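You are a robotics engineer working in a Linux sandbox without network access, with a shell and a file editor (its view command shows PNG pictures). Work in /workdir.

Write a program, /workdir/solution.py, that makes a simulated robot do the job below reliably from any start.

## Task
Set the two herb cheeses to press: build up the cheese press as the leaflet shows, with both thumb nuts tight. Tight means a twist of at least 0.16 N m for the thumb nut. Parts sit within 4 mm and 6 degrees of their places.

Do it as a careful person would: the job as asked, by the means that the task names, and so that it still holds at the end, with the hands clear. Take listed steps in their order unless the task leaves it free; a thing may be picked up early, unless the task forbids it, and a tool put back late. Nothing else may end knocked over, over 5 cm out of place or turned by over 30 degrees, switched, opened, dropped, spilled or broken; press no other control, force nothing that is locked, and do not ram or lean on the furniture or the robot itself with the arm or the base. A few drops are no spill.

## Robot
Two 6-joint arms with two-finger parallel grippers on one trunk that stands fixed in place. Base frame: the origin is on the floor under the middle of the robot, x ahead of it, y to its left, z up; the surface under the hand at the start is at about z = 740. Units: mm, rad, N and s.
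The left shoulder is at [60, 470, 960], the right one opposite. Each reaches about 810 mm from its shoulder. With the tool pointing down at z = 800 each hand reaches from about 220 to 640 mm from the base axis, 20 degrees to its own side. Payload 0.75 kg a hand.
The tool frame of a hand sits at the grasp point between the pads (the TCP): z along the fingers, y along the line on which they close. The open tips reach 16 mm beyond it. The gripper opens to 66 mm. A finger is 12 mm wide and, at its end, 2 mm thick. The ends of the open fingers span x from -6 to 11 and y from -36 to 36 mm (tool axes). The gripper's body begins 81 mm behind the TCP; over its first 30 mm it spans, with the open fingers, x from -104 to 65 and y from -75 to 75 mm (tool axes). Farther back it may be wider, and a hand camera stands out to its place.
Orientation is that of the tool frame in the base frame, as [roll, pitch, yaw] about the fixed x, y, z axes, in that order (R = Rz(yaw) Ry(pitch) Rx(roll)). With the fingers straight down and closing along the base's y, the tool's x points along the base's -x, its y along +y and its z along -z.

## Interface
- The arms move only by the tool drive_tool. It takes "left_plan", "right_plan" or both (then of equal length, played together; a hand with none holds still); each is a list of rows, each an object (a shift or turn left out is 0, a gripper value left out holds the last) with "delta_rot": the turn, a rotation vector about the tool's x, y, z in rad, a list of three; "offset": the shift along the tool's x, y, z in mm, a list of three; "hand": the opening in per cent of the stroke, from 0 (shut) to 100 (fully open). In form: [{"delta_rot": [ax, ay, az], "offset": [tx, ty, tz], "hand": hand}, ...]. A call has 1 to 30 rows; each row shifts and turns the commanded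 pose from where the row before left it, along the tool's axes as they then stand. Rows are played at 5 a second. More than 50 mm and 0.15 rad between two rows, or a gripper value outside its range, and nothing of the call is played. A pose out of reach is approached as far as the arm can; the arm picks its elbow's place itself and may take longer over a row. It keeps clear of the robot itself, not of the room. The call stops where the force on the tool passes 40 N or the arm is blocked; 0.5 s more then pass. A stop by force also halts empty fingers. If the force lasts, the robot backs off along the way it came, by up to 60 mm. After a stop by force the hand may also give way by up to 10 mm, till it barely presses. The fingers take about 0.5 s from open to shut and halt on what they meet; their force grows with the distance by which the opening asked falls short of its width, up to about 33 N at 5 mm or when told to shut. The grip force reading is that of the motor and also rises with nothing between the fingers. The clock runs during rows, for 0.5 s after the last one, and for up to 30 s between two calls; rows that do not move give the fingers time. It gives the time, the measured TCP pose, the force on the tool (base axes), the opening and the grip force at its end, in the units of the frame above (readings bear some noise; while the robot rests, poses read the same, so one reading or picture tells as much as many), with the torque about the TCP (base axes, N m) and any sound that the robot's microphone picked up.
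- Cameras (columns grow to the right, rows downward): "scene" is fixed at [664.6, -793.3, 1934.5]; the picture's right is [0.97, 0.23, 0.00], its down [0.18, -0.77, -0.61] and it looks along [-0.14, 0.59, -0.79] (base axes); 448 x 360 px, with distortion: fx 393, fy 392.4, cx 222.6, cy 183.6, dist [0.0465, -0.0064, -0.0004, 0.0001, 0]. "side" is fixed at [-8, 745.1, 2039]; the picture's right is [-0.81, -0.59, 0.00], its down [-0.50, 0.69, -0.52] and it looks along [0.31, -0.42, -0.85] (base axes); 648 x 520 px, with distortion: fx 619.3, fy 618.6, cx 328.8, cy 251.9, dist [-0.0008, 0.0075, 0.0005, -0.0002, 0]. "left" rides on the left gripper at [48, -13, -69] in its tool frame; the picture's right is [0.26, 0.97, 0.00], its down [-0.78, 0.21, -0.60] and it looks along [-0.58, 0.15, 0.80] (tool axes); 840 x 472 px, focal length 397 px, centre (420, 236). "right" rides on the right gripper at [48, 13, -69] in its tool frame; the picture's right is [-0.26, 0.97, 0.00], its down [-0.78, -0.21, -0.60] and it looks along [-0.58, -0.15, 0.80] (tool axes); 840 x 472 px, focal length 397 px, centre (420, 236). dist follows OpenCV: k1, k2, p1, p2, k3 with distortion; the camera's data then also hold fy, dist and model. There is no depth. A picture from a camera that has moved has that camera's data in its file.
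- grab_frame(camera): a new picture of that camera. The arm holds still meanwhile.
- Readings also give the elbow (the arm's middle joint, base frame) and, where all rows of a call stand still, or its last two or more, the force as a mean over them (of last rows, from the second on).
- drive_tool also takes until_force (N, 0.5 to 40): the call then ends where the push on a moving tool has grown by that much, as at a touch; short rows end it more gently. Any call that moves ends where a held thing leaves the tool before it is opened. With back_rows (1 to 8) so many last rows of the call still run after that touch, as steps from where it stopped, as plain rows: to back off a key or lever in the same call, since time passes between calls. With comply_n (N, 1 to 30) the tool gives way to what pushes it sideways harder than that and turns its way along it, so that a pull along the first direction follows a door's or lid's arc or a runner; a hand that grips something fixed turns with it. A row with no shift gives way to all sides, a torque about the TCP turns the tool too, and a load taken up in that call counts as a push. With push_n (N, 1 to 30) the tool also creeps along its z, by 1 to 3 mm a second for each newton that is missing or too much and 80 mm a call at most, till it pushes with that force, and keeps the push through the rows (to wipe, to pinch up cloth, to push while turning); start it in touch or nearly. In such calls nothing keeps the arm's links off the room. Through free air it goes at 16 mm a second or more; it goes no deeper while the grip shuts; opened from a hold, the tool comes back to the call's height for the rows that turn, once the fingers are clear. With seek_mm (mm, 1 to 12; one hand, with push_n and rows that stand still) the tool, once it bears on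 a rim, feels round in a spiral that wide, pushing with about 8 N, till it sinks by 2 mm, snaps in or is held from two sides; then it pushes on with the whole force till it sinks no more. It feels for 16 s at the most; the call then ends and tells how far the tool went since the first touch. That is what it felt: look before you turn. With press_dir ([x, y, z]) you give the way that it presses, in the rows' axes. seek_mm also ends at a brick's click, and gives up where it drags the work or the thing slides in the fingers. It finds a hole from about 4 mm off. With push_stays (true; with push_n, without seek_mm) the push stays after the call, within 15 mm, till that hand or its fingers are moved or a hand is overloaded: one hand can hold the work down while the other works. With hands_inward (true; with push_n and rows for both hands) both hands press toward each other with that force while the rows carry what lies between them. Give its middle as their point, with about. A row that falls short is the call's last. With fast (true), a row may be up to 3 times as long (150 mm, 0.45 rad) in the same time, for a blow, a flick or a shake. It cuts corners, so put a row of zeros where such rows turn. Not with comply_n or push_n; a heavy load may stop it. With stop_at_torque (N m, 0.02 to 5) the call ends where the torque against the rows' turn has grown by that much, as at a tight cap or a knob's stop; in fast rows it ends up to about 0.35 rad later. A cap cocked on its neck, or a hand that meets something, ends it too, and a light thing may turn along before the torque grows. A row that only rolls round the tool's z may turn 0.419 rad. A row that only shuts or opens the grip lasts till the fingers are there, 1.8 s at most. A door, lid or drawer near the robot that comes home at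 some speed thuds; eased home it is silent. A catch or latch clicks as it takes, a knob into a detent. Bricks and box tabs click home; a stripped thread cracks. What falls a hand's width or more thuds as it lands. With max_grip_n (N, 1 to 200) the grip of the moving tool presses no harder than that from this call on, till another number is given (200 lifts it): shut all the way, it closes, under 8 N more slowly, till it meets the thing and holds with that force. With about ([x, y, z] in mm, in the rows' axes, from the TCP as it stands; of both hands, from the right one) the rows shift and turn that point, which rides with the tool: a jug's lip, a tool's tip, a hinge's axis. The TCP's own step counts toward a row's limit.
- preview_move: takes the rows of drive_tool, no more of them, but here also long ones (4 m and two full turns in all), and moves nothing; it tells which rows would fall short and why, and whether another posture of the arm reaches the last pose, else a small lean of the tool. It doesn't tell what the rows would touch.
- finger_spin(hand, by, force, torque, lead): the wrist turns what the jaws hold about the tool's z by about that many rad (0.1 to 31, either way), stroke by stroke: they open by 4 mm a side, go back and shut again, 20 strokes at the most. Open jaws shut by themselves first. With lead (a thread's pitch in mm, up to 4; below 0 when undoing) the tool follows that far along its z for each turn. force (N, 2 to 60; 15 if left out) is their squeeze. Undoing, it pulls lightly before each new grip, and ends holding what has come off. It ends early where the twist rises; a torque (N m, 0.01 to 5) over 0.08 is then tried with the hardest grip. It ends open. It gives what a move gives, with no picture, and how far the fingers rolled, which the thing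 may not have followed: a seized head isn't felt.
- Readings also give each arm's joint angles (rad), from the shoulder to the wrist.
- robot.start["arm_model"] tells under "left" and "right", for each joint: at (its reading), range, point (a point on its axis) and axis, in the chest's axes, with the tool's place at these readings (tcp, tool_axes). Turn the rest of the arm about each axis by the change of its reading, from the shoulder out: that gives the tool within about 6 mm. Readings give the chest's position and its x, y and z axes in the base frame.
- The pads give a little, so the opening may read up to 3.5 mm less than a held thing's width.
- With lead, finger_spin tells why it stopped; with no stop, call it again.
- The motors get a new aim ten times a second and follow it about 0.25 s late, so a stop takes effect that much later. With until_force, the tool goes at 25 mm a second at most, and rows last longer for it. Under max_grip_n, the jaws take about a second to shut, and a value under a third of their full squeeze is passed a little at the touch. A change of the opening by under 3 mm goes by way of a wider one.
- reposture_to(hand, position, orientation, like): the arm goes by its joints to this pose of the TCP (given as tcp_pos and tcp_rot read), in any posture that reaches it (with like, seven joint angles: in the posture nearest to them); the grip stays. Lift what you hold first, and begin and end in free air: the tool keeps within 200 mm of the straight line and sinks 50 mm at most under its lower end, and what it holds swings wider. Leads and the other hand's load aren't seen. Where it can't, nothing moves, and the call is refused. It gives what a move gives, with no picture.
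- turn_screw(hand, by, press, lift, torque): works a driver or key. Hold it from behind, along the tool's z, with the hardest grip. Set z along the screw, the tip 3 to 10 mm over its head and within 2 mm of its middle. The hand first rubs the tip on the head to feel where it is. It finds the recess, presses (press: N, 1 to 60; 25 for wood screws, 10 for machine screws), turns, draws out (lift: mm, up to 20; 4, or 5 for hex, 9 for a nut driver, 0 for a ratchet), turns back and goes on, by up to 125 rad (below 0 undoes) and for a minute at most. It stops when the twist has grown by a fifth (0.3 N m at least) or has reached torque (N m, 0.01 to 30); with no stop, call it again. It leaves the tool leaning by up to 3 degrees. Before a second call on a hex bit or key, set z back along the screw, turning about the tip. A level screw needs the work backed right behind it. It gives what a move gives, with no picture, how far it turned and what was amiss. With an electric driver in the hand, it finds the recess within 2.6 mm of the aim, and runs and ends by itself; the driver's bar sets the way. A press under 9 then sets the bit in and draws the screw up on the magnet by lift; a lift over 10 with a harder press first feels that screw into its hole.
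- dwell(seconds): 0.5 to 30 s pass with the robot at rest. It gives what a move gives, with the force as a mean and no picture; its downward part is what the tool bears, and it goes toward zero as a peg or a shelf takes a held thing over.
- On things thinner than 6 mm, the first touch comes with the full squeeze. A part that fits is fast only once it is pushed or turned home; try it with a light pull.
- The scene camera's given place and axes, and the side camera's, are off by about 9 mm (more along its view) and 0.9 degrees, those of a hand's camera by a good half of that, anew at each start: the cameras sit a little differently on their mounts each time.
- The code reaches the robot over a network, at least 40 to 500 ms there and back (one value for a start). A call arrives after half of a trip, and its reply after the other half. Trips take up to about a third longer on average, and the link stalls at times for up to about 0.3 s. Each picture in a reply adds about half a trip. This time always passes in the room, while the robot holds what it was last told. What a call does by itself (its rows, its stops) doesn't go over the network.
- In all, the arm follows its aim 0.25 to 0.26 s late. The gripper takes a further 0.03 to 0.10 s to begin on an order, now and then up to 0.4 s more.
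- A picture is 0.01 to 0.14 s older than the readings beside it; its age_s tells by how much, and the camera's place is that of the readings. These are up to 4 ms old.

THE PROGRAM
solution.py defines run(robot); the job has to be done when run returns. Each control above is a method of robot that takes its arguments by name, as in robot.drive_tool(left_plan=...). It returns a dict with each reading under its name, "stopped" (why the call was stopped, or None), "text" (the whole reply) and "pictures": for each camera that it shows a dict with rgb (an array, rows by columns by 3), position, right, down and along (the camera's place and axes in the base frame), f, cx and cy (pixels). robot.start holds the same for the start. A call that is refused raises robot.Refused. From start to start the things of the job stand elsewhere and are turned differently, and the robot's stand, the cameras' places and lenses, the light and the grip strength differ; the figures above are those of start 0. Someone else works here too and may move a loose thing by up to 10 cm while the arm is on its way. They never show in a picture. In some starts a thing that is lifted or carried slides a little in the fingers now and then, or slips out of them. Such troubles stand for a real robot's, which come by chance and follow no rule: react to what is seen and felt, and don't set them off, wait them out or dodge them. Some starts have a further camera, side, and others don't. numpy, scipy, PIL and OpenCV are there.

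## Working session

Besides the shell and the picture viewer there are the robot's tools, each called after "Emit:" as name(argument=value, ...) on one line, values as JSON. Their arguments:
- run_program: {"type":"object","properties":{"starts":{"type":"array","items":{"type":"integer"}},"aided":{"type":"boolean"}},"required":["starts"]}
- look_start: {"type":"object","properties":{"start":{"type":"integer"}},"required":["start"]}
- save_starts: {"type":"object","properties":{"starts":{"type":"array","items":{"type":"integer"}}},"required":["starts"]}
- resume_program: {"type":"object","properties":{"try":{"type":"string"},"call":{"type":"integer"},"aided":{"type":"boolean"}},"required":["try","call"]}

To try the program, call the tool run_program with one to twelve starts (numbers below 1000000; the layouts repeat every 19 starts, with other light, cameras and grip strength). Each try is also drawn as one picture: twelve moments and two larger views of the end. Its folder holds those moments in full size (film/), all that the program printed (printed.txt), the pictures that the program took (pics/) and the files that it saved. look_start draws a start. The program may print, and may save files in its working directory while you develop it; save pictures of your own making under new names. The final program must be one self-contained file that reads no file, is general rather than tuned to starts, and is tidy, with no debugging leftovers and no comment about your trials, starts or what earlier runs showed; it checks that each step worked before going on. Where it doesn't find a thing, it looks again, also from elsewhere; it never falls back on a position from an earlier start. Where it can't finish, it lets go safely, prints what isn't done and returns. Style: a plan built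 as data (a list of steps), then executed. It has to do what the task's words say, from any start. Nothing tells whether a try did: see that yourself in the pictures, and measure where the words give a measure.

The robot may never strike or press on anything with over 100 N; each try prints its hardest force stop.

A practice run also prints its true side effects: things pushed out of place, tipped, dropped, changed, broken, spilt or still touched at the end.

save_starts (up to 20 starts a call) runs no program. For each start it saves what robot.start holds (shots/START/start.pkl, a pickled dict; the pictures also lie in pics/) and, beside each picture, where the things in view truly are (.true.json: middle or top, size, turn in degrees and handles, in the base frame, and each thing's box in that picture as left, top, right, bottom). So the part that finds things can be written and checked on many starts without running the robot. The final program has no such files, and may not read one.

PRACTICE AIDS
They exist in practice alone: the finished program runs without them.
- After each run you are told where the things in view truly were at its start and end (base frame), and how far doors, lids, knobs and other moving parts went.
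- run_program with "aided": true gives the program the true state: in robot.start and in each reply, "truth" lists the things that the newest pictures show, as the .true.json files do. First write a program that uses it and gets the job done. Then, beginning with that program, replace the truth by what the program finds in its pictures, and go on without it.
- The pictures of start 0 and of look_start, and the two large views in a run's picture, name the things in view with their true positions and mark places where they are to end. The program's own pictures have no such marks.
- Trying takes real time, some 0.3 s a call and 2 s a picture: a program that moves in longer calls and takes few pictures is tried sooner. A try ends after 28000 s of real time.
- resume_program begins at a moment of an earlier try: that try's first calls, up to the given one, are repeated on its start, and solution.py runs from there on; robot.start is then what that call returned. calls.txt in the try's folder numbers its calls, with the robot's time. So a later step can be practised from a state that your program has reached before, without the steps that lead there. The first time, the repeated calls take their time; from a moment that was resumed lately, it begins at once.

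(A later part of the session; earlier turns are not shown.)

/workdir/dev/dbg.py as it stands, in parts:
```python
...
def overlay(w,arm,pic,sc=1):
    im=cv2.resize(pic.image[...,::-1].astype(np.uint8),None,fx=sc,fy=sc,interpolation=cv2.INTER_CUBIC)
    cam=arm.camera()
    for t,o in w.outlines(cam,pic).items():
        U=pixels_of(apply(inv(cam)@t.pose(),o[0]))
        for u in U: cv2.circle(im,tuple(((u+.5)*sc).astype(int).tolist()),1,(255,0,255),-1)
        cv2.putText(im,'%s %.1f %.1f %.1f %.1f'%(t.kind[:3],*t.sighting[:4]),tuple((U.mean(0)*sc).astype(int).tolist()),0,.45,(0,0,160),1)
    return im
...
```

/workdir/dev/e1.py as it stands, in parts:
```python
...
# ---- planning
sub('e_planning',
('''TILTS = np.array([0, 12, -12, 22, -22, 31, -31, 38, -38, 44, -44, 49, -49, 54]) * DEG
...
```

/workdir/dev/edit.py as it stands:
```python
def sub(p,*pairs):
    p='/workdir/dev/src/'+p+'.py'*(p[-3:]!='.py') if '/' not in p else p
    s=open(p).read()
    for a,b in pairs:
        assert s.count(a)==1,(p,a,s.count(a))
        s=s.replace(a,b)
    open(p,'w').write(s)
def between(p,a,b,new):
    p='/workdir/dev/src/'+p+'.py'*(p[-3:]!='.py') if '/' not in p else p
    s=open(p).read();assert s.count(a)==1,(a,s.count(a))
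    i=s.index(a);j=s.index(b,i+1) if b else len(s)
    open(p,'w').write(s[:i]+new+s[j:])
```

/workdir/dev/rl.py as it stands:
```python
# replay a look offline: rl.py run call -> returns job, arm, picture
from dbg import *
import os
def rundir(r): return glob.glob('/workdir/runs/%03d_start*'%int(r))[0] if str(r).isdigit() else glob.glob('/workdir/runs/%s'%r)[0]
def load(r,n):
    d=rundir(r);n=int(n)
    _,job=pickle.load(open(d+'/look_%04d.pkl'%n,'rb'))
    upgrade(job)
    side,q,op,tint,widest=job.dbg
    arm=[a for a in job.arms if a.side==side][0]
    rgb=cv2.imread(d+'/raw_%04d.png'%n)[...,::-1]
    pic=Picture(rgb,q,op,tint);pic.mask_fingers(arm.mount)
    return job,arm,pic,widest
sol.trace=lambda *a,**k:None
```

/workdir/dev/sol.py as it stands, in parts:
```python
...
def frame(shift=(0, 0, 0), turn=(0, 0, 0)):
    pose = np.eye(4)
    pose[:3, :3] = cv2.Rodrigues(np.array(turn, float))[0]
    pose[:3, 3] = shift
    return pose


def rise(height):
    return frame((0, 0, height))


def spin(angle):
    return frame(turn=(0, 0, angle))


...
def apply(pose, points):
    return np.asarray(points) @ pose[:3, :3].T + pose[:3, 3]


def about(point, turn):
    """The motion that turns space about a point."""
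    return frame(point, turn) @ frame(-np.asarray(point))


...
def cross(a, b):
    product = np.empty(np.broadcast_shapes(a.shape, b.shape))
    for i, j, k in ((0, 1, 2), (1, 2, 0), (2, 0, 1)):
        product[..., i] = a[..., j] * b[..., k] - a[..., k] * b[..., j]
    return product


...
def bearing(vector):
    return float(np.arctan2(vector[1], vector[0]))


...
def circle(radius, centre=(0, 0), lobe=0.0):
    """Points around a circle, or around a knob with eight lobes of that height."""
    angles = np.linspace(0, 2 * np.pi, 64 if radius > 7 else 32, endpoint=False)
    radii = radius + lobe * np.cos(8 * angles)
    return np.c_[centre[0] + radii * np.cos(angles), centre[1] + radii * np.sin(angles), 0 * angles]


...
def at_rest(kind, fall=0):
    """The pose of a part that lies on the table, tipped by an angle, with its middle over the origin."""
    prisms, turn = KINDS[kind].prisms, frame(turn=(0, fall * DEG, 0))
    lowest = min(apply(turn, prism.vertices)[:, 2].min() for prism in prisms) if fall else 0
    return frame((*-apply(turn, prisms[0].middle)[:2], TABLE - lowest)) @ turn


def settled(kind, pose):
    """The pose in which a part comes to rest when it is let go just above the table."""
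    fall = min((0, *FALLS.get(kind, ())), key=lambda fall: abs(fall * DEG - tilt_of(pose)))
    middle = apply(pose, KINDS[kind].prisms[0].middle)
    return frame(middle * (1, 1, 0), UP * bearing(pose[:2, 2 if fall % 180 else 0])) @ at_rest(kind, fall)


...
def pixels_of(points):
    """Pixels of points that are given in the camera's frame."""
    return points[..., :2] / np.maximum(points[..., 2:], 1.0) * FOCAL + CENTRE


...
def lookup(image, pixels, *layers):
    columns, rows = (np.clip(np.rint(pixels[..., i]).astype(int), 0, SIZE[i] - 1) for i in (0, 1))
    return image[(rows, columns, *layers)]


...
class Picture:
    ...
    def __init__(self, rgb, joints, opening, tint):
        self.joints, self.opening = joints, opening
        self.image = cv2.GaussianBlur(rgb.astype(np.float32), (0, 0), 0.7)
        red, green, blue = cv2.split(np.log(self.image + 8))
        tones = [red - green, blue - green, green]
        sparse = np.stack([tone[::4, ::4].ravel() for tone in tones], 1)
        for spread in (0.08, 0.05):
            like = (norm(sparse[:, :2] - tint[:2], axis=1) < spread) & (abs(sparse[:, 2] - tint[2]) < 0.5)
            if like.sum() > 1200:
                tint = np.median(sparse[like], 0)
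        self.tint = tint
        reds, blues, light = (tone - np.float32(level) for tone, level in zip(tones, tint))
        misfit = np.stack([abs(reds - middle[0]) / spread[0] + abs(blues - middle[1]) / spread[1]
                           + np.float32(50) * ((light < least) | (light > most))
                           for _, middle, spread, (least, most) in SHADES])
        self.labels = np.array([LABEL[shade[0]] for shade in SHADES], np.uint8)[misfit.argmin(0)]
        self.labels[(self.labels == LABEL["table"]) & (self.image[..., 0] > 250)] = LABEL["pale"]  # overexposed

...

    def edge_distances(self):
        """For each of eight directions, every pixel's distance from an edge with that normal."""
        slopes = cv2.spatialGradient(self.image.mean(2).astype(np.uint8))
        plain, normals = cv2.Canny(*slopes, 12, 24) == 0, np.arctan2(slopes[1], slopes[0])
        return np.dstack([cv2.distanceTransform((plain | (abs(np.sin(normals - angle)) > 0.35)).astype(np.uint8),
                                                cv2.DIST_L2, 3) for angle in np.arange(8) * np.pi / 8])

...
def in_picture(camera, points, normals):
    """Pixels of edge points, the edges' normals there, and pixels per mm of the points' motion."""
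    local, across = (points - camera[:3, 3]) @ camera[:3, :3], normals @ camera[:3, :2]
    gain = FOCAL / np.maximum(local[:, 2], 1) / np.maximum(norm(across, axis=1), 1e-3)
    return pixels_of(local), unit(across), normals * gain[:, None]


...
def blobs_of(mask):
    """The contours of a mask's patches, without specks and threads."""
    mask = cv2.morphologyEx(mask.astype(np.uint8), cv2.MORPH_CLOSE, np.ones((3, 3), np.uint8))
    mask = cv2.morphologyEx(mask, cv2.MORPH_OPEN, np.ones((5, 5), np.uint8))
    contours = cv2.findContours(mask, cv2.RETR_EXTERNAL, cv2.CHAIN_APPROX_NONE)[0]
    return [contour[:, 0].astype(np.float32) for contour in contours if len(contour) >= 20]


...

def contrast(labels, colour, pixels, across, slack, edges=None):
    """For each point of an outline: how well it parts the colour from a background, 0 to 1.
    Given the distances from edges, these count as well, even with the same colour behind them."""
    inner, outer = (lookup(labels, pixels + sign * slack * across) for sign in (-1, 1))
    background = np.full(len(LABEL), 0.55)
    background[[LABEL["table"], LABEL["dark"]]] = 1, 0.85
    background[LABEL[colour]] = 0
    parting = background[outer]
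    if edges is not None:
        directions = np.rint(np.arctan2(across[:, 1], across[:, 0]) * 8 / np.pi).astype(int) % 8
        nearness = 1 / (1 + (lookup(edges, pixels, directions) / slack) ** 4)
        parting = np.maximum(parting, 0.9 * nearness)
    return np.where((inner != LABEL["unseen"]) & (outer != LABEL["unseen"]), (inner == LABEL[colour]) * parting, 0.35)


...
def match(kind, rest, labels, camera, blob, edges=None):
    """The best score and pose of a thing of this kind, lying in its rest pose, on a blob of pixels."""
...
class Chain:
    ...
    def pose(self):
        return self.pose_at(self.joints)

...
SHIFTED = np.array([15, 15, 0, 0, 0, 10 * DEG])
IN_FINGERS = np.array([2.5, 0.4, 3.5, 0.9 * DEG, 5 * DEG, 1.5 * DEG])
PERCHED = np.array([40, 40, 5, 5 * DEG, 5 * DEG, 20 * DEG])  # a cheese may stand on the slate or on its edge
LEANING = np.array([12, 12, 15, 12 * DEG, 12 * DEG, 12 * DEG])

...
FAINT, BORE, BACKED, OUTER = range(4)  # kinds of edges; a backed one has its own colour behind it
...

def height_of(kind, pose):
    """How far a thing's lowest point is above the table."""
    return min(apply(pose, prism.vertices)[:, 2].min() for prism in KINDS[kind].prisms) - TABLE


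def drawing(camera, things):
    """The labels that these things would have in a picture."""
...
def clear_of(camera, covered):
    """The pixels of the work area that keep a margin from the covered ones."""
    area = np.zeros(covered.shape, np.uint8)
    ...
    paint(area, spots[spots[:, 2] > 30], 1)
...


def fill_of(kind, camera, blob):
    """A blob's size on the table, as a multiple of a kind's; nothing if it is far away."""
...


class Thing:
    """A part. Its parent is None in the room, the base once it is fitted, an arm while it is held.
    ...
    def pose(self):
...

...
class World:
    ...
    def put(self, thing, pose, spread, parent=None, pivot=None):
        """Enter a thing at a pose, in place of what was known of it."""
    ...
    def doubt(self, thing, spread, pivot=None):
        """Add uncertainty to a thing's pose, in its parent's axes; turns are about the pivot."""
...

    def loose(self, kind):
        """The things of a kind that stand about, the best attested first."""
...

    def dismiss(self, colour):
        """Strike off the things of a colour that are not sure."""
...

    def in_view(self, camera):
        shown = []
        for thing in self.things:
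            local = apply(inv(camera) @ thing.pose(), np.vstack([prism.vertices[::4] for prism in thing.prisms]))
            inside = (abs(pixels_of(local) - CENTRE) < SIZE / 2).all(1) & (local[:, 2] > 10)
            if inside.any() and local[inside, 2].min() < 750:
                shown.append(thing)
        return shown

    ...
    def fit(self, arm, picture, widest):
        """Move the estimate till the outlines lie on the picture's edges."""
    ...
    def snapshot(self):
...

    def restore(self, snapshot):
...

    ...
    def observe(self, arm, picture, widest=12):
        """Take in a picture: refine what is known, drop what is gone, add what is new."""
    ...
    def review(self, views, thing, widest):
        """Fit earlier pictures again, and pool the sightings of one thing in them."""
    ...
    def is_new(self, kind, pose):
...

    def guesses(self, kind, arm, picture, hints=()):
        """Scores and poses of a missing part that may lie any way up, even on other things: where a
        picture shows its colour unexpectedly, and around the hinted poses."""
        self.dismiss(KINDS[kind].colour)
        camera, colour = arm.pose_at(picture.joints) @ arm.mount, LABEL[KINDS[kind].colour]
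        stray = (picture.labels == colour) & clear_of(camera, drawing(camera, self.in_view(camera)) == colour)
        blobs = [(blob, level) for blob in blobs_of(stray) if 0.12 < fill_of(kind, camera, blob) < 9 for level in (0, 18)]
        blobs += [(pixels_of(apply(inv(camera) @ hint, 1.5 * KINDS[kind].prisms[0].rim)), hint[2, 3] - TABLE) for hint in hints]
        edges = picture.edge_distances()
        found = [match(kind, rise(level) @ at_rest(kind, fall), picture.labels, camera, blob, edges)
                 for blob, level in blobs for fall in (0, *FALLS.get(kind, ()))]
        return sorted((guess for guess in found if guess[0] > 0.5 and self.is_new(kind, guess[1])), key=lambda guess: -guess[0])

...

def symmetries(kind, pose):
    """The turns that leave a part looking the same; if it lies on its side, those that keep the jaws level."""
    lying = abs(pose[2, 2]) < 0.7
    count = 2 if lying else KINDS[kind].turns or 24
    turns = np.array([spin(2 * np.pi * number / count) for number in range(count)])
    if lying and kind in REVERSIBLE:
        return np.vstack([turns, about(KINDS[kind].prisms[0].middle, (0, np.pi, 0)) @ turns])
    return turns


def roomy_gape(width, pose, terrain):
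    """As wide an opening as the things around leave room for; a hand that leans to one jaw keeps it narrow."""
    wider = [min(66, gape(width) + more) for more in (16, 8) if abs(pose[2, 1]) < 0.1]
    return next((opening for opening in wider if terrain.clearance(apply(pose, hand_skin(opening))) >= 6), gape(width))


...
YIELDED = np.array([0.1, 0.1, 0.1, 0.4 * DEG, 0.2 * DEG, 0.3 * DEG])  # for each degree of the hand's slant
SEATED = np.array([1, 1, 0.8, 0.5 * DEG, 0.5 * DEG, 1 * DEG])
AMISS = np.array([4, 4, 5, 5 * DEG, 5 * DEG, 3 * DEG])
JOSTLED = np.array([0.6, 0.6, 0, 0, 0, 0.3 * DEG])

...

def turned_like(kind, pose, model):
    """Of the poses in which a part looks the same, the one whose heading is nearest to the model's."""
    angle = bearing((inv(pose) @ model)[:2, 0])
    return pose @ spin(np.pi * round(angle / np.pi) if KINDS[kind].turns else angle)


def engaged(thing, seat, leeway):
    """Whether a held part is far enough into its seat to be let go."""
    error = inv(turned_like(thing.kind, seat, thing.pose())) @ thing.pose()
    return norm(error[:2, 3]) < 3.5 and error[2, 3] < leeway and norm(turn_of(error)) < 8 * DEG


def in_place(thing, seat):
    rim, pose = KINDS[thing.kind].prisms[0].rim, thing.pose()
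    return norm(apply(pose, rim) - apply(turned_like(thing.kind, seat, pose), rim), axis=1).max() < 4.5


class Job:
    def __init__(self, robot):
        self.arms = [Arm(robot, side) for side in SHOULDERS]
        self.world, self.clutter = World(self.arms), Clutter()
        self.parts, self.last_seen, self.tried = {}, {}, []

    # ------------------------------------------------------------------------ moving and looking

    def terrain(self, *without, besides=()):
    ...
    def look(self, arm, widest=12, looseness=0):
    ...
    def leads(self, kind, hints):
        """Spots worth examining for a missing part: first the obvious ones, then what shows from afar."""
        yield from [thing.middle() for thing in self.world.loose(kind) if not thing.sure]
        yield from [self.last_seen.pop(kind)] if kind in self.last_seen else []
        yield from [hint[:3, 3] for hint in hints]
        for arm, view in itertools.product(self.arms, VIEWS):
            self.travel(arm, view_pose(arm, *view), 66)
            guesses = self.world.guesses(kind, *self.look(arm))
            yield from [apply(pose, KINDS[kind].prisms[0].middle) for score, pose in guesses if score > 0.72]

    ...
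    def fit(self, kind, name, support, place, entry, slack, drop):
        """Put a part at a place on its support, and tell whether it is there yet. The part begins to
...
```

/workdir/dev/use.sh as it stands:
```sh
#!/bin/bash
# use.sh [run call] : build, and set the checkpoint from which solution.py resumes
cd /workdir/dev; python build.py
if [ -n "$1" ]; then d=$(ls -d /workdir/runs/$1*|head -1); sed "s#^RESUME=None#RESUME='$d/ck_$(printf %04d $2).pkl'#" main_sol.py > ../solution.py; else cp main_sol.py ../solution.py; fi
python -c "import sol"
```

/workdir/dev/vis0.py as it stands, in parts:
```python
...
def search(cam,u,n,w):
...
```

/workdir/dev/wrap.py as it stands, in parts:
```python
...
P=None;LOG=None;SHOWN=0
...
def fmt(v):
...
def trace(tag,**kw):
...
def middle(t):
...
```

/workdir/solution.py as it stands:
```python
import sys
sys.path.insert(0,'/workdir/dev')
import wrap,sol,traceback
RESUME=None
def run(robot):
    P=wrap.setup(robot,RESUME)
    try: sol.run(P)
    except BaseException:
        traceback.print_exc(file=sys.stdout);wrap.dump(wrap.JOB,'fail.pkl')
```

View /workdir/view/a.png

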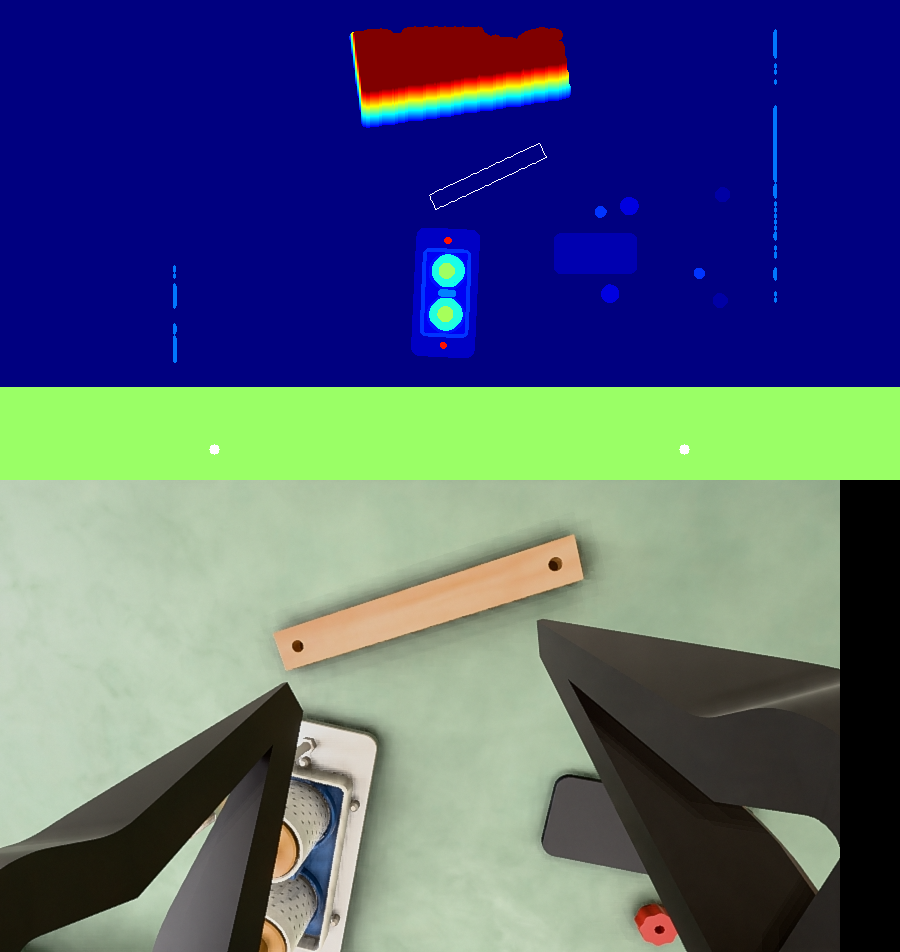

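```bash
cd /workdir/dev; export OMP_NUM_THREADS=1; cat > t41.py <<'E'
from rl import *
from wrap import fmt
r='032_start9';calls=[114,117,120,123]
job,arm,pic,w=load(r,114)
views=[]
for n in calls:
    j,a,p,w=load(r,n);a=[x for x in job.arms if x.side==a.side][0]
    job.world.observe(a,p);views.append((a,p))
job.world.dismiss('pale')
b=job.parts['base'];st=job.world.snapshot()
ims=[]
for h,spread,wd in ((13,LEANING,36),(13,LEANING/3,12),(18,LEANING/3,12),(18,LEANING,12),(24,LEANING/3,12)):
    job.world.restore(st);t=Thing('tray');job.world.put(t,b.pose()@rise(h),spread,pivot=None)
    for k in range(3):
        job.world.review(views,t,wd if k==0 else 12);print(h,wd,fmt(t.sighting),t.middle(),t.pose()[:3,2]);job.world.doubt(t,LEANING/8)
    if h==18 and not ims:
        for a,p in views:
            a.joints=p.joints;job.world.fit(a,p,5);ims.append(overlay(job.world,a,p))
cv2.imwrite('/workdir/view/a.png',np.vstack([np.hstack(ims[i:i+2]) for i in range(0,len(ims),2)]))
E
python t41.py
```

```text
13 36 (3.77 0.41 1.00 1.00 -91.80) [383.87 -60.5  761.4 ] [-0.07 -0.01  1.  ]
13 36 (3.60 0.42 1.00 1.00 -79.00) [385.05 -59.9  759.25] [-0.07 -0.04  1.  ]
13 36 (3.56 0.42 1.00 1.00 -84.60) [386.33 -59.76 759.25] [-0.05 -0.04  1.  ]
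13 12 (3.61 0.39 1.00 1.00 -107.40) [382.72 -60.57 761.15] [-0.08 -0.01  1.  ]
13 12 (3.60 0.41 1.00 1.00 -92.40) [382.61 -60.44 760.02] [-0.07 -0.03  1.  ]
13 12 (3.59 0.38 1.00 1.00 -115.20) [383.01 -60.31 759.6 ] [-0.08 -0.03  1.  ]
18 12 (3.80 0.43 1.00 1.00 -67.00) [383.06 -60.67 768.26] [-0.07 -0.04  1.  ]
18 12 (3.88 0.59 1.00 1.00 89.80) [384.25 -60.51 768.86] [-0.06 -0.01  1.  ]
18 12 (3.90 0.60 1.00 1.00 109.00) [384.23 -60.55 768.94] [-0.06 -0.01  1.  ]
18 12 (3.83 0.38 1.00 1.00 -122.20) [383.46 -60.33 766.57] [-0.07 -0.16  0.98]
18 12 (3.83 0.42 1.00 1.00 -82.20) [385.83 -60.04 766.69] [-0.06 -0.15  0.99]
18 12 (3.83 0.48 1.00 0.99 -23.40) [386.58 -59.97 766.73] [-0.06 -0.13  0.99]
24 12 (3.90 0.38 1.00 1.00 -114.60) [383.87 -60.47 781.38] [ 0.04 -0.    1.  ]
24 12 (3.90 0.39 1.00 1.00 -105.60) [383.81 -60.68 782.06] [ 0.05 -0.    1.  ]
24 12 (3.90 0.37 1.00 1.00 -123.40) [383.82 -60.76 782.23] [ 0.05 -0.    1.  ]
```

View /workdir/view/a.png

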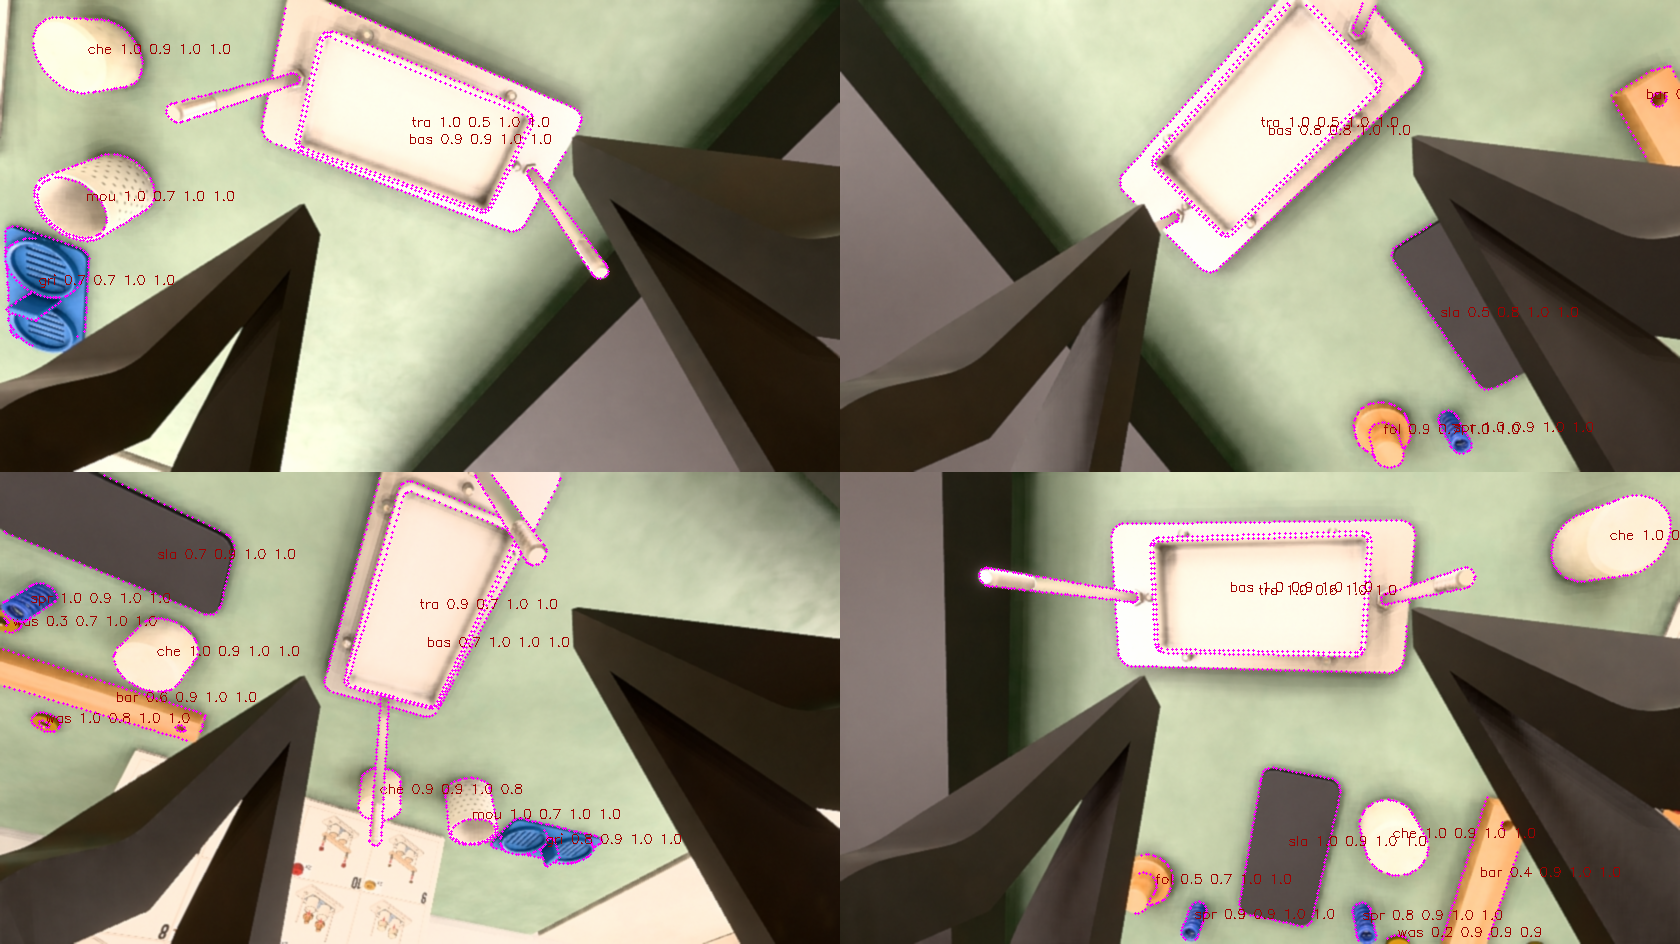

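```bash
cd /workdir/dev; export OMP_NUM_THREADS=1; cat t16a.out; cat > e4.py <<'E'
from edit import *
sub('c_vision',
('''        self.joints, self.opening = joints, opening
''','''        self.joints, self.opening, self.camera = joints, opening, None
'''),
('''    def edge_distances(self):
''','''    @functools.cached_property
    def edge_distances(self):
'''),
('''def contrast(labels, colour, pixels, across, slack, edges=None):''','''def nearness(edges, pixels, across, slack):
    """For each point of an outline: whether an edge of its direction is near, 0 to 1."""
    directions = np.rint(np.arctan2(across[:, 1], across[:, 0]) * 8 / np.pi).astype(int) % 8
    return 1 / (1 + (lookup(edges, pixels, directions) / slack) ** 4)


def contrast(labels, colour, pixels, across, slack, edges=None):'''),
('''        directions = np.rint(np.arctan2(across[:, 1], across[:, 0]) * 8 / np.pi).astype(int) % 8
        nearness = 1 / (1 + (lookup(edges, pixels, directions) / slack) ** 4)
        parting = np.maximum(parting, 0.9 * nearness)
''','''        parting = np.maximum(parting, 0.9 * nearness(edges, pixels, across, slack))
'''))
sub('d_world',
('''        for thing in self.things:
            thing.evidence +=''','''        picture.camera = arm.camera()
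        for thing in self.things:
            thing.evidence +='''),
('''def height_of(kind, pose):''','''def turned_like(kind, pose, model):
    """Of the poses in which a part looks the same, the one whose heading is nearest to the model's."""
    angle = bearing((inv(pose) @ model)[:2, 0])
    return pose @ spin(np.pi * round(angle / np.pi) if KINDS[kind].turns else angle)


def gap_to(thing, place):
    """How far any point of a part's body is from where it would be at the place."""
    vertices, pose = KINDS[thing.kind].prisms[0].vertices, thing.pose()
    return norm(apply(pose, vertices) - apply(turned_like(thing.kind, place, pose), vertices), axis=1).max()


def height_of(kind, pose):'''),
('LEANING = np.array([12, 12, 15, 12 * DEG, 12 * DEG, 12 * DEG])','LEANING = np.array([8, 8, 8, 7 * DEG, 7 * DEG, 7 * DEG])  # a part that has dropped may lean on others'))
between('d_world','    def guesses(self',None,'''    def guesses(self, kind, picture, hints=()):
        """Scores and poses of a missing part that may lie any way up, even on other things: where a
        picture shows its colour unexpectedly, and around the hinted poses."""
        self.dismiss(KINDS[kind].colour)
        camera, colour = picture.camera, LABEL[KINDS[kind].colour]
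        stray = (picture.labels == colour) & clear_of(camera, drawing(camera, self.in_view(camera)) == colour)
        blobs = [(blob, level) for blob in blobs_of(stray) if 0.12 < fill_of(kind, camera, blob) < 9 for level in (0, 18)]
        blobs += [(pixels_of(apply(inv(camera) @ hint, 1.5 * KINDS[kind].prisms[0].rim)), hint[2, 3] - TABLE)
                  for hint in hints]
        found = [match(kind, rise(level) @ at_rest(kind, fall), picture.labels, camera, blob, picture.edge_distances)
                 for blob, level in blobs for fall in (0, *FALLS.get(kind, ()))]
        return [guess for guess in found if guess[0] > 0.5 and self.is_new(kind, guess[1])]

    def home_in(self, thing, pictures):
        """Move a thing to the pose nearby in which it suits all pictures at once, by a narrowing random search."""
        random, covariance, colour = np.random.default_rng(0), np.diag(LEANING ** 2), KINDS[thing.kind].colour
        for slack in np.geomspace(6, 1.3, 4):
            outlines = [(picture, outline) for picture in pictures
                        if (outline := self.outlines(picture.camera, picture).get(thing))]
            for _ in range(3 if outlines else 0):
                pose, middle = thing.pose(), thing.middle()
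                steps, scores = random.multivariate_normal(np.zeros(6), covariance, 500), 0
                for picture, (points, normals, roles, _) in outlines:
                    points = apply(pose, points)
                    across = in_picture(picture.camera, points, normals @ pose[:3, :3].T)[1]
                    pixels = pixels_of(apply(inv(picture.camera), points + steps[:, None, :3] + cross(
                        steps[:, None, 3:], points - middle)))
                    scores += (nearness(picture.edge_distances, pixels, across, slack) + (roles >= BACKED) * contrast(
                        picture.labels, colour, pixels, across, slack + 1)).sum(1)
                best = steps[np.argsort(-scores)[:30]]
                thing.local = frame(best.mean(0)[:3]) @ about(middle, best.mean(0)[3:]) @ pose
                covariance = 0.85 * np.cov(best.T) + 0.3 * covariance

    def locate(self, kind, views, hints=()):
        """A missing part in the pose that suits some pictures best, not yet entered; None if no pose does."""
        pictures, poses = [picture for _, picture in views], list(hints)
        guesses = [guess for picture in pictures for guess in self.guesses(kind, picture, hints)]
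        for _, pose in sorted(guesses, key=lambda guess: -guess[0]):
            if all(norm((pose - other)[:3, 3]) > 15 or norm((pose - other)[:3, 2]) > 0.4 for other in poses):
                poses.append(pose)
        start, found = self.snapshot(), []
        for pose in poses[:len(hints) + 8]:
            thing = Thing(kind)
            self.put(thing, pose, SEATED)
            self.home_in(thing, pictures)
            if gap_to(thing, settled(kind, thing.pose())) < 2.5:
                thing.local = settled(kind, thing.pose())
            self.review(views, thing, 12)
            trace("guess", start=pose[:3, 3], at=thing.middle(), axis=thing.pose()[:3, 2], sighting=thing.sighting)  #dbg
            self.restore(start)
            share, sharp, coloured, *_ = thing.sighting
            plausible = height_of(kind, thing.pose()) > -2.5 and self.is_new(kind, thing.pose())
            if plausible and share > 0.8 and sharp > 0.5 and coloured > 0.6:
                found.append(thing)
        return max(found, key=lambda thing: thing.sighting.tally, default=None)
''')
sub('d_world',('IN_FINGERS = ','SEATED = np.array([1, 1, 0.8, 0.5 * DEG, 0.5 * DEG, 1 * DEG])\nIN_FINGERS = '))
sub('g_job',('SEATED = np.array([1, 1, 0.8, 0.5 * DEG, 0.5 * DEG, 1 * DEG])\nAMISS = np.array([4, 4, 5, 5 * DEG, 5 * DEG, 3 * DEG])\n',''),
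('self.world.guesses(kind, *self.look(arm))','self.world.guesses(kind, self.look(arm)[1])'),
('for score, pose in guesses if score > 0.72]','for score, pose in guesses if score > 0.72]'))
between('g_job','def turned_like(','def engaged','')
between('g_job','def in_place(','class Job','''def in_place(thing, seat):
    return gap_to(thing, seat) < 4.5


''')
between('e_planning','def symmetries(','def roomy_gape','''def symmetries(kind, pose):
    """The turns that leave a part looking the same; if it lies on its side, those that keep the jaws level."""
    if abs(pose[2, 2]) > 0.7:
        count = KINDS[kind].turns or 24
        return np.array([spin(2 * np.pi * number / count) for number in range(count)])
    flips = [about(KINDS[kind].prisms[0].middle, (0, angle, 0)) for angle in (0, np.pi)[:1 + (kind in REVERSIBLE)]]
    return np.array([spin(bearing(-pose[2])) @ flip @ spin(angle) for flip in flips for angle in (0, np.pi)])


''')
E
python e4.py; ./use.sh;  timeout 250 python loc.py 032_start9 tray 114 117 120 123 | cut -c1-190|tail -9;timeout 250 python loc.py 032_start12 mould 694 697 699 702| cut -c1-170|tail -10; timeout 250 python loc.py 031_start17 spring 762 764 767 | cut -c1-170 | tail -7
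```

```text
Traceback (most recent call last):
  File "/workdir/dev/t16.py", line 51, in <module>
    for s in sys.argv[1:]: walk(s)
                           ~~~~^^^
  File "/workdir/dev/t16.py", line 35, in walk
    if job.make_room(): break
       ~~~~~~~~~~~~~^^
  File "/workdir/dev/sol.py", line 1970, in make_room
    for thing in [thing for kind in ("spring", "washer", "nut") for thing in self.gather(kind)]:
                                                                             ~~~~~~~~~~~^^^^^^
  File "/workdir/dev/sol.py", line 1719, in gather
    spot = next(leads, None)
  File "/workdir/dev/sol.py", line 1710, in leads
    self.travel(arm, view_pose(arm, *view), 66)
    ~~~~~~~~~~~^^^^^^^^^^^^^^^^^^^^^^^^^^^^^^^^
  File "/workdir/dev/sol.py", line 1604, in travel
    self.park(other)
    ~~~~~~~~~^^^^^^^
  File "/workdir/dev/sol.py", line 1619, in park
    self.move(arm, view_pose(arm, *PARKED))
    ~~~~~~~~~^^^^^^^^^^^^^^^^^^^^^^^^^^^^^^
  File "/workdir/dev/sol.py", line 1613, in move
    arm.follow([within_reach(arm, rise(50) @ arm.pose())])
    ~~~~~~~~~~^^^^^^^^^^^^^^^^^^^^^^^^^^^^^^^^^^^^^^^^^^^^
  File "/workdir/dev/sol.py", line 1416, in follow
    self.send(rows + ([] if opening is None else [jaws(opening)]))
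    ~~~~~~~~~^^^^^^^^^^^^^^^^^^^^^^^^^^^^^^^^^^^^^^^^^^^^^^^^^^^^^
  File "/workdir/dev/sol.py", line 1384, in send
    reply = self.robot.drive_tool(**{f"{self.side}_plan": rows[first:first + 30]}, **options)
            ^^^^^^^^^^^^^^^^^^^^^
AttributeError: 'Fake' object has no attribute 'drive_tool'
[('whey tray', [386.0, -60.0, 769.0], 9.0, 3)]
[('whey tray', [386.0, -60.0, 769.0], 9.0, 3)]
[('whey tray', [386.0, -60.0, 769.0], 9.0, 3)]
guess start=[383.29 -60.43 753.12] at=[387.53 -62.19 769.60] axis=[-0.19 -0.12 0.97] sighting=(3.92 0.38 1.00 1.00 -122.00)
guess start=[398.10 -67.32 753.12] at=[387.52 -62.37 771.36] axis=[-0.21 -0.11 0.97] sighting=(3.91 0.37 0.97 0.97 -144.20)
guess start=[775.85 125.68 758.00] at=[806.74 159.05 744.94] axis=[-0.01 -0.22 0.97] sighting=(1.00 0.40 1.00 0.51 -12.40)
guess start=[798.62 157.88 740.00] at=[832.92 175.42 730.57] axis=[-0.08 -0.25 0.97] sighting=(1.00 0.48 0.99 0.51 -2.60)
guess start=[310.09 409.47 758.00] at=[291.78 389.24 756.73] axis=[-0.20 0.22 0.95] sighting=(0.44 0.04 0.29 0.29 -56.60)
time 11.588843710999999
guess start=[617.27 359.44 788.00] at=[652.93 356.10 769.90] axis=[0.98 -0.18 0.00] sighting=(2.91 0.86 0.99 0.99 124.60)
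guess start=[681.61 350.67 770.00] at=[653.32 356.37 769.82] axis=[-0.98 0.17 0.07] sighting=(2.91 0.66 1.00 1.00 81.80)
guess start=[668.77 350.36 788.00] at=[653.23 356.29 769.90] axis=[-0.98 0.17 0.07] sighting=(2.91 0.68 1.00 1.00 89.80)
guess start=[651.02 353.57 740.00] at=[652.35 355.91 771.54] axis=[0.21 -0.15 0.97] sighting=(2.96 0.28 0.73 0.53 -164.60)
guess start=[650.72 354.19 800.00] at=[653.94 356.61 768.59] axis=[-0.08 0.25 -0.96] sighting=(2.89 0.35 0.82 0.57 -65.60)
guess start=[638.10 355.66 758.00] at=[652.55 355.99 771.13] axis=[0.20 -0.15 0.97] sighting=(2.95 0.28 0.76 0.56 -155.40)
guess start=[638.22 356.54 818.00] at=[653.21 356.00 769.11] axis=[-0.13 0.15 -0.98] sighting=(2.90 0.35 0.81 0.54 -70.40)
guess start=[774.22 47.73 788.00] at=[731.95 76.10 786.77] axis=[-0.76 0.58 -0.30] sighting=(0.87 0.37 0.97 0.26 -12.40)
time 14.651566353
[652.93 356.1  769.9 ] [ 0.98 -0.18  0.  ] -78.86770993662603
dropping spring [585.1  -84.98 740.  ]
guess start=[586.26 -84.99 740.00] at=[603.57 -79.44 735.58] axis=[0.34 0.06 0.94] sighting=(1.32 0.72 1.00 1.00 18.00)
guess start=[576.87 -87.59 748.70] at=[594.36 -82.42 748.63] axis=[0.96 0.26 -0.00] sighting=(1.54 0.83 1.00 1.00 28.00)
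guess start=[572.12 -89.79 758.00] at=[590.22 -83.42 752.33] axis=[0.29 0.07 0.95] sighting=(1.55 0.67 0.95 0.93 9.20)
guess start=[563.69 -91.25 766.70] at=[594.31 -82.42 748.65] axis=[0.96 0.27 -0.00] sighting=(1.56 0.89 0.99 0.99 30.60)
time 5.608944039000001
[594.31 -82.42 748.65] [ 0.96  0.27 -0.  ] -167.6606301921103
```

```bash
cd /workdir/dev; export OMP_NUM_THREADS=1; cat > t42.py <<'E'
from rl import *
from wrap import fmt
r='032_start9';calls=[114,117,120,123]
job,arm,pic,w=load(r,114)
views=[]
for n in calls:
    j,a,p,w=load(r,n);a=[x for x in job.arms if x.side==a.side][0]
    job.world.observe(a,p);views.append((a,p))
job.world.dismiss('pale');W=job.world
b=job.parts['base'];st=W.snapshot()
def score(t,slack):
    s=0;n=0
    for _,p in views:
        pts,nm,roles,_=W.outlines(p.camera,p)[t];P=t.pose()
        px,ac,_=in_picture(p.camera,apply(P,pts),nm@P[:3,:3].T)
        s+=np.array([nearness(p.edge_distances,px,ac,slack).sum(),((roles>=BACKED)*contrast(p.labels,'pale',px,ac,slack+1)).sum(),len(px)])
    return s
t=Thing('tray');W.put(t,b.pose()@rise(18),LEANING/2)
for k in range(3): W.review(views,t,12);W.doubt(t,LEANING/5)
print(t.middle(),t.pose()[:3,2],fmt(t.sighting));true=t.pose()
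W.restore(st);W.put(t,true,SEATED);print([score(t,s) for s in (6,3,1.3)])
ims=[]
for _,p in views[:2]:
    e=p.edge_distances.min(2)==0;im=p.image[...,::-1].astype(np.uint8).copy();im[e]=(255,0,0)
    for u in pixels_of(apply(inv(p.camera)@true,W.outlines(p.camera,p)[t][0])): cv2.circle(im,tuple(u.round().astype(int).tolist()),0,(0,0,255),-1)
    ims.append(cv2.resize(im[:300,230:630],None,fx=2,fy=2,interpolation=0))
cv2.imwrite('/workdir/view/a.png',np.hstack(ims))
W.home_in(t,[p for _,p in views]);print(t.middle(),t.pose()[:3,2],[score(t,s) for s in (6,3,1.3)])
W.put(t,b.pose()@rise(13),SEATED);W.home_in(t,[p for _,p in views]);print(t.middle(),t.pose()[:3,2],[score(t,s) for s in (6,3,1.3)])
E
python t42.py
```

```text
[384.65 -60.2  768.88] [-0.06 -0.01  1.  ] (3.90 0.59 1.00 1.00 94.00)
[array([ 925.05,   75.3 , 1022.  ]), array([ 714.88,   36.6 , 1022.  ]), array([ 447.08,    5.05, 1022.  ])]
[387.42 -62.3  770.27] [-0.2  -0.11  0.97] [array([ 998.63,   67.25, 1014.  ]), array([ 897.08,   44.35, 1014.  ]), array([ 587.87,   33.35, 1014.  ])]
[387.5  -62.22 769.66] [-0.2  -0.12  0.97] [array([1000.14,   67.1 , 1015.  ]), array([ 902.84,   44.35, 1015.  ]), array([ 593.44,   30.2 , 1015.  ])]
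```

View /workdir/view/a.png

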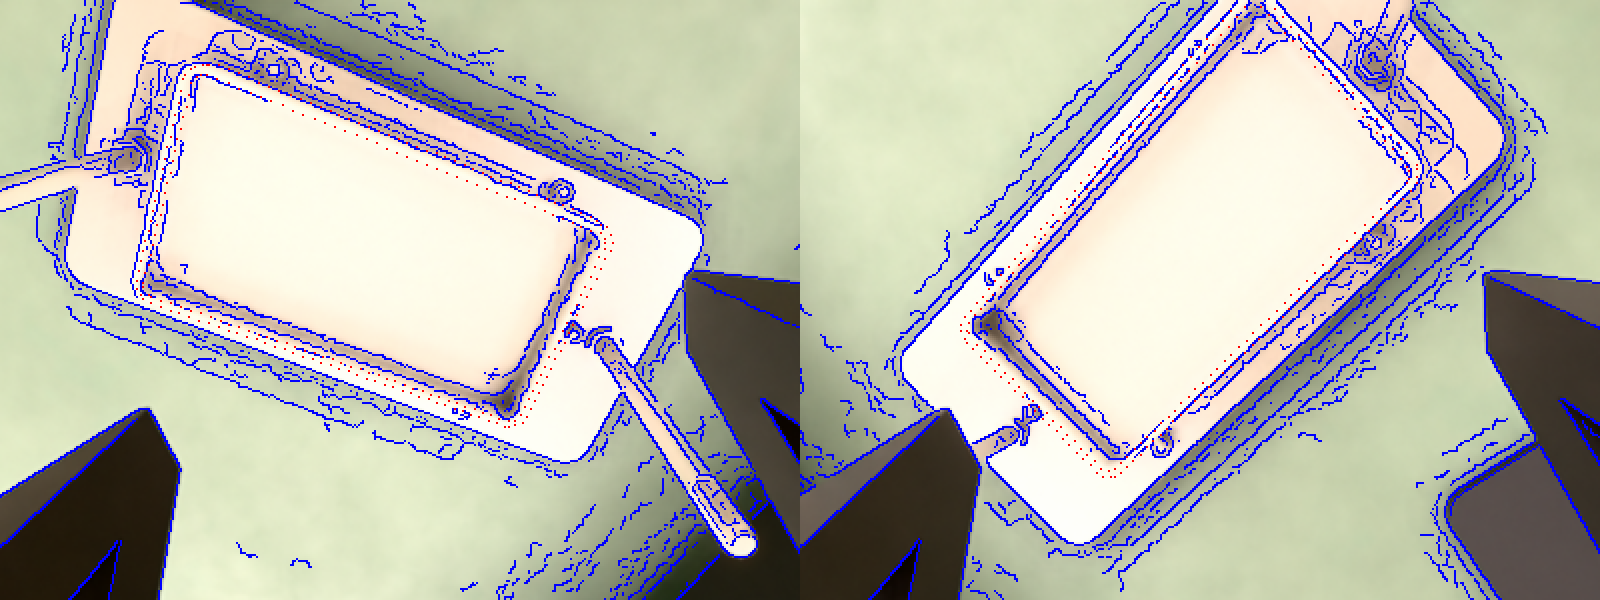

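```bash
cd /workdir/dev; export OMP_NUM_THREADS=1; cat > e5.py <<'E'
from edit import *
sub('c_vision',
('''        slopes = cv2.spatialGradient(self.image.mean(2).astype(np.uint8))
        plain, normals = cv2.Canny(*slopes, 12, 24) == 0, np.arctan2(slopes[1], slopes[0])
''','''        shades = self.image - 0.6 * self.image.mean(2, keepdims=True)
        slopes = np.array([cv2.Sobel(shades, -1, *order, scale=8) for order in ((1, 0), (0, 1))])
        slopes = np.take_along_axis(slopes, norm(slopes, axis=0).argmax(2)[None, ..., None], 3)[..., 0].astype(np.int16)
        plain, normals = cv2.Canny(*slopes, 90, 130, L2gradient=True) == 0, np.arctan2(slopes[1], slopes[0])
'''))
sub('d_world',
('''                steps, scores = random.multivariate_normal(np.zeros(6), covariance, 500), 0
                for picture, (points, normals, roles, _) in outlines:
                    points = apply(pose, points)
                    across = in_picture(picture.camera, points, normals @ pose[:3, :3].T)[1]
                    pixels = pixels_of(apply(inv(picture.camera), points + steps[:, None, :3] + cross(
                        steps[:, None, 3:], points - middle)))
                    scores += (nearness(picture.edge_distances, pixels, across, slack) + (roles >= BACKED) * contrast(
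                        picture.labels, colour, pixels, across, slack + 1)).sum(1)
                best = steps[np.argsort(-scores)[:30]]
                thing.local = frame(best.mean(0)[:3]) @ about(middle, best.mean(0)[3:]) @ pose
                covariance = 0.85 * np.cov(best.T) + 0.3 * covariance
''','''                steps, merits = random.multivariate_normal(np.zeros(6), covariance, 500), []
                motions = np.tile(np.eye(4), (len(steps), 1, 1))
                motions[:, :3, :3] = Rotation.from_rotvec(steps[:, 3:]).as_matrix()
                motions[:, :3, 3] = steps[:, :3] + middle - motions[:, :3, :3] @ middle
                for picture, (points, normals, roles, _) in outlines:
                    across = in_picture(picture.camera, apply(pose, points), normals @ pose[:3, :3].T)[1]
                    pixels = pixels_of(apply(inv(picture.camera) @ motions @ pose, points))
                    merits.append(nearness(picture.edge_distances, pixels, across, slack)
                                  + (roles >= BACKED) * contrast(picture.labels, colour, pixels, across, slack + 1))
                sunk = self.depth_of(apply(motions @ pose, vertices)).max(1)
                best = steps[np.argsort(0.03 * np.maximum(sunk, 1) - np.hstack(merits).mean(1))[:30]]
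                thing.local = frame(best.mean(0)[:3]) @ about(middle, best.mean(0)[3:]) @ pose
                covariance = 0.85 * np.cov(best.T) + 0.3 * covariance
'''),
('''        for slack in np.geomspace(6, 1.3, 4):
''','''        vertices = np.vstack([prism.vertices[::3] for prism in thing.prisms])
        for slack in np.geomspace(6, 1.3, 4):
'''),
('''    def home_in(self''','''    def depth_of(self, points):
        """How far the points lie inside of the table or of the press's base."""
        base = self.loose("base")[0]
        local, plate = apply(inv(base.pose()), points), base.prisms[0]
        return np.maximum(-local[..., 2], np.minimum(plate.high - local[..., 2], (
            plate.rim[:, :2].max(0) - abs(local[..., :2])).min(-1)))

    def home_in(self'''),
('plausible = height_of(kind, thing.pose()) > -2.5 and','plausible = self.depth_of(apply(thing.pose(), thing.prisms[0].vertices)).max() < 3 and'))
sub('a_geometry',('    return np.asarray(points) @ pose[:3, :3].T + pose[:3, 3]\n','''    """Points moved by a pose, or by each of several poses."""
    return np.asarray(points) @ pose[..., :3, :3].swapaxes(-1, -2) + (pose[:3, 3] if pose.ndim == 2 else pose[:, None, :3, 3])
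'''))
E
python e5.py; ./use.sh; python t42.py;  timeout 250 python loc.py 032_start9 tray 114 117 120 123 | cut -c1-190|tail -7;timeout 250 python loc.py 032_start12 mould 694 697 699 702| cut -c1-170|tail -10; timeout 250 python loc.py 031_start17 spring 762 764 767 | cut -c1-170 | tail -7
```

```text
[384.65 -60.2  768.88] [-0.06 -0.01  1.  ] (3.90 0.59 1.00 1.00 94.00)
[array([ 968.83,   75.3 , 1022.  ]), array([ 805.71,   36.6 , 1022.  ]), array([ 538.18,    5.05, 1022.  ])]
[387.16 -62.51 768.78] [-0.04 -0.04  1.  ] [array([1012.63,   34.6 , 1027.  ]), array([ 934.37,    1.2 , 1027.  ]), array([ 725.09,    0.85, 1027.  ])]
[387.2  -62.46 768.58] [-0.04 -0.05  1.  ] [array([1008.89,   33.6 , 1023.  ]), array([ 931.83,    1.2 , 1023.  ]), array([ 720.02,    0.85, 1023.  ])]
[('whey tray', [386.0, -60.0, 769.0], 9.0, 3)]
guess start=[383.29 -60.43 753.12] at=[387.10 -62.54 769.16] axis=[-0.05 -0.05 1.00] sighting=(3.93 0.53 1.00 1.00 37.80)
guess start=[770.52 127.34 758.00] at=[776.56 139.84 764.17] axis=[0.06 -0.23 0.97] sighting=(1.03 0.40 0.95 0.43 -26.80)
guess start=[803.98 159.29 740.00] at=[789.40 145.53 761.58] axis=[0.01 -0.01 1.00] sighting=(1.00 0.40 1.00 0.40 -12.40)
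guess start=[310.09 409.47 758.00] at=[315.42 404.17 773.88] axis=[-0.27 -0.02 0.96] sighting=(0.27 0.00 0.78 0.78 -29.40)
time 10.200402482
[387.1  -62.54 769.16] [-0.05 -0.05  1.  ] 9.17178761732754
guess start=[617.27 359.44 788.00] at=[652.85 356.03 769.89] axis=[0.98 -0.18 0.00] sighting=(2.91 0.86 0.99 0.99 123.60)
guess start=[681.61 350.67 770.00] at=[652.49 356.33 770.30] axis=[-0.98 0.18 0.01] sighting=(2.92 0.73 1.00 1.00 110.20)
guess start=[668.77 350.36 788.00] at=[652.49 356.29 770.28] axis=[-0.98 0.18 0.01] sighting=(2.92 0.74 1.00 1.00 111.80)
guess start=[650.72 354.19 800.00] at=[652.16 355.82 769.86] axis=[-0.06 0.07 -1.00] sighting=(2.92 0.36 0.84 0.57 -59.80)
guess start=[650.72 354.19 740.00] at=[651.72 356.02 770.68] axis=[0.04 -0.06 1.00] sighting=(2.96 0.25 0.80 0.52 -152.60)
guess start=[638.10 355.66 758.00] at=[651.70 356.08 771.22] axis=[0.06 -0.08 0.99] sighting=(2.97 0.24 0.77 0.50 -166.80)
guess start=[638.22 356.54 818.00] at=[652.15 356.18 769.51] axis=[-0.05 0.09 -0.99] sighting=(2.90 0.39 0.83 0.55 -53.00)
guess start=[718.34 109.73 788.00] at=[712.56 127.88 811.65] axis=[0.91 -0.41 0.04] sighting=(1.00 0.49 0.97 0.14 4.40)
time 15.697435326
[652.85 356.03 769.89] [ 0.98 -0.18  0.  ] -88.46673221057284
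dropping spring [585.1  -84.98 740.  ]
guess start=[576.84 -87.14 748.70] at=[594.21 -82.38 748.68] axis=[0.97 0.26 -0.00] sighting=(1.54 0.82 1.00 1.00 28.00)
guess start=[572.12 -89.79 758.00] at=[586.41 -84.63 758.14] axis=[0.17 0.04 0.99] sighting=(1.61 0.65 0.91 0.91 1.00)
guess start=[563.69 -91.25 766.70] at=[594.13 -82.40 748.70] axis=[0.97 0.26 -0.00] sighting=(1.54 0.80 1.00 1.00 26.00)
guess start=[586.26 -84.99 740.00] at=[585.88 -84.86 759.12] axis=[0.13 0.02 0.99] sighting=(1.58 0.65 0.93 0.93 1.00)
time 5.814833582999999
[594.21 -82.38 748.68] [ 0.97  0.26 -0.  ] -174.91513080304247
```

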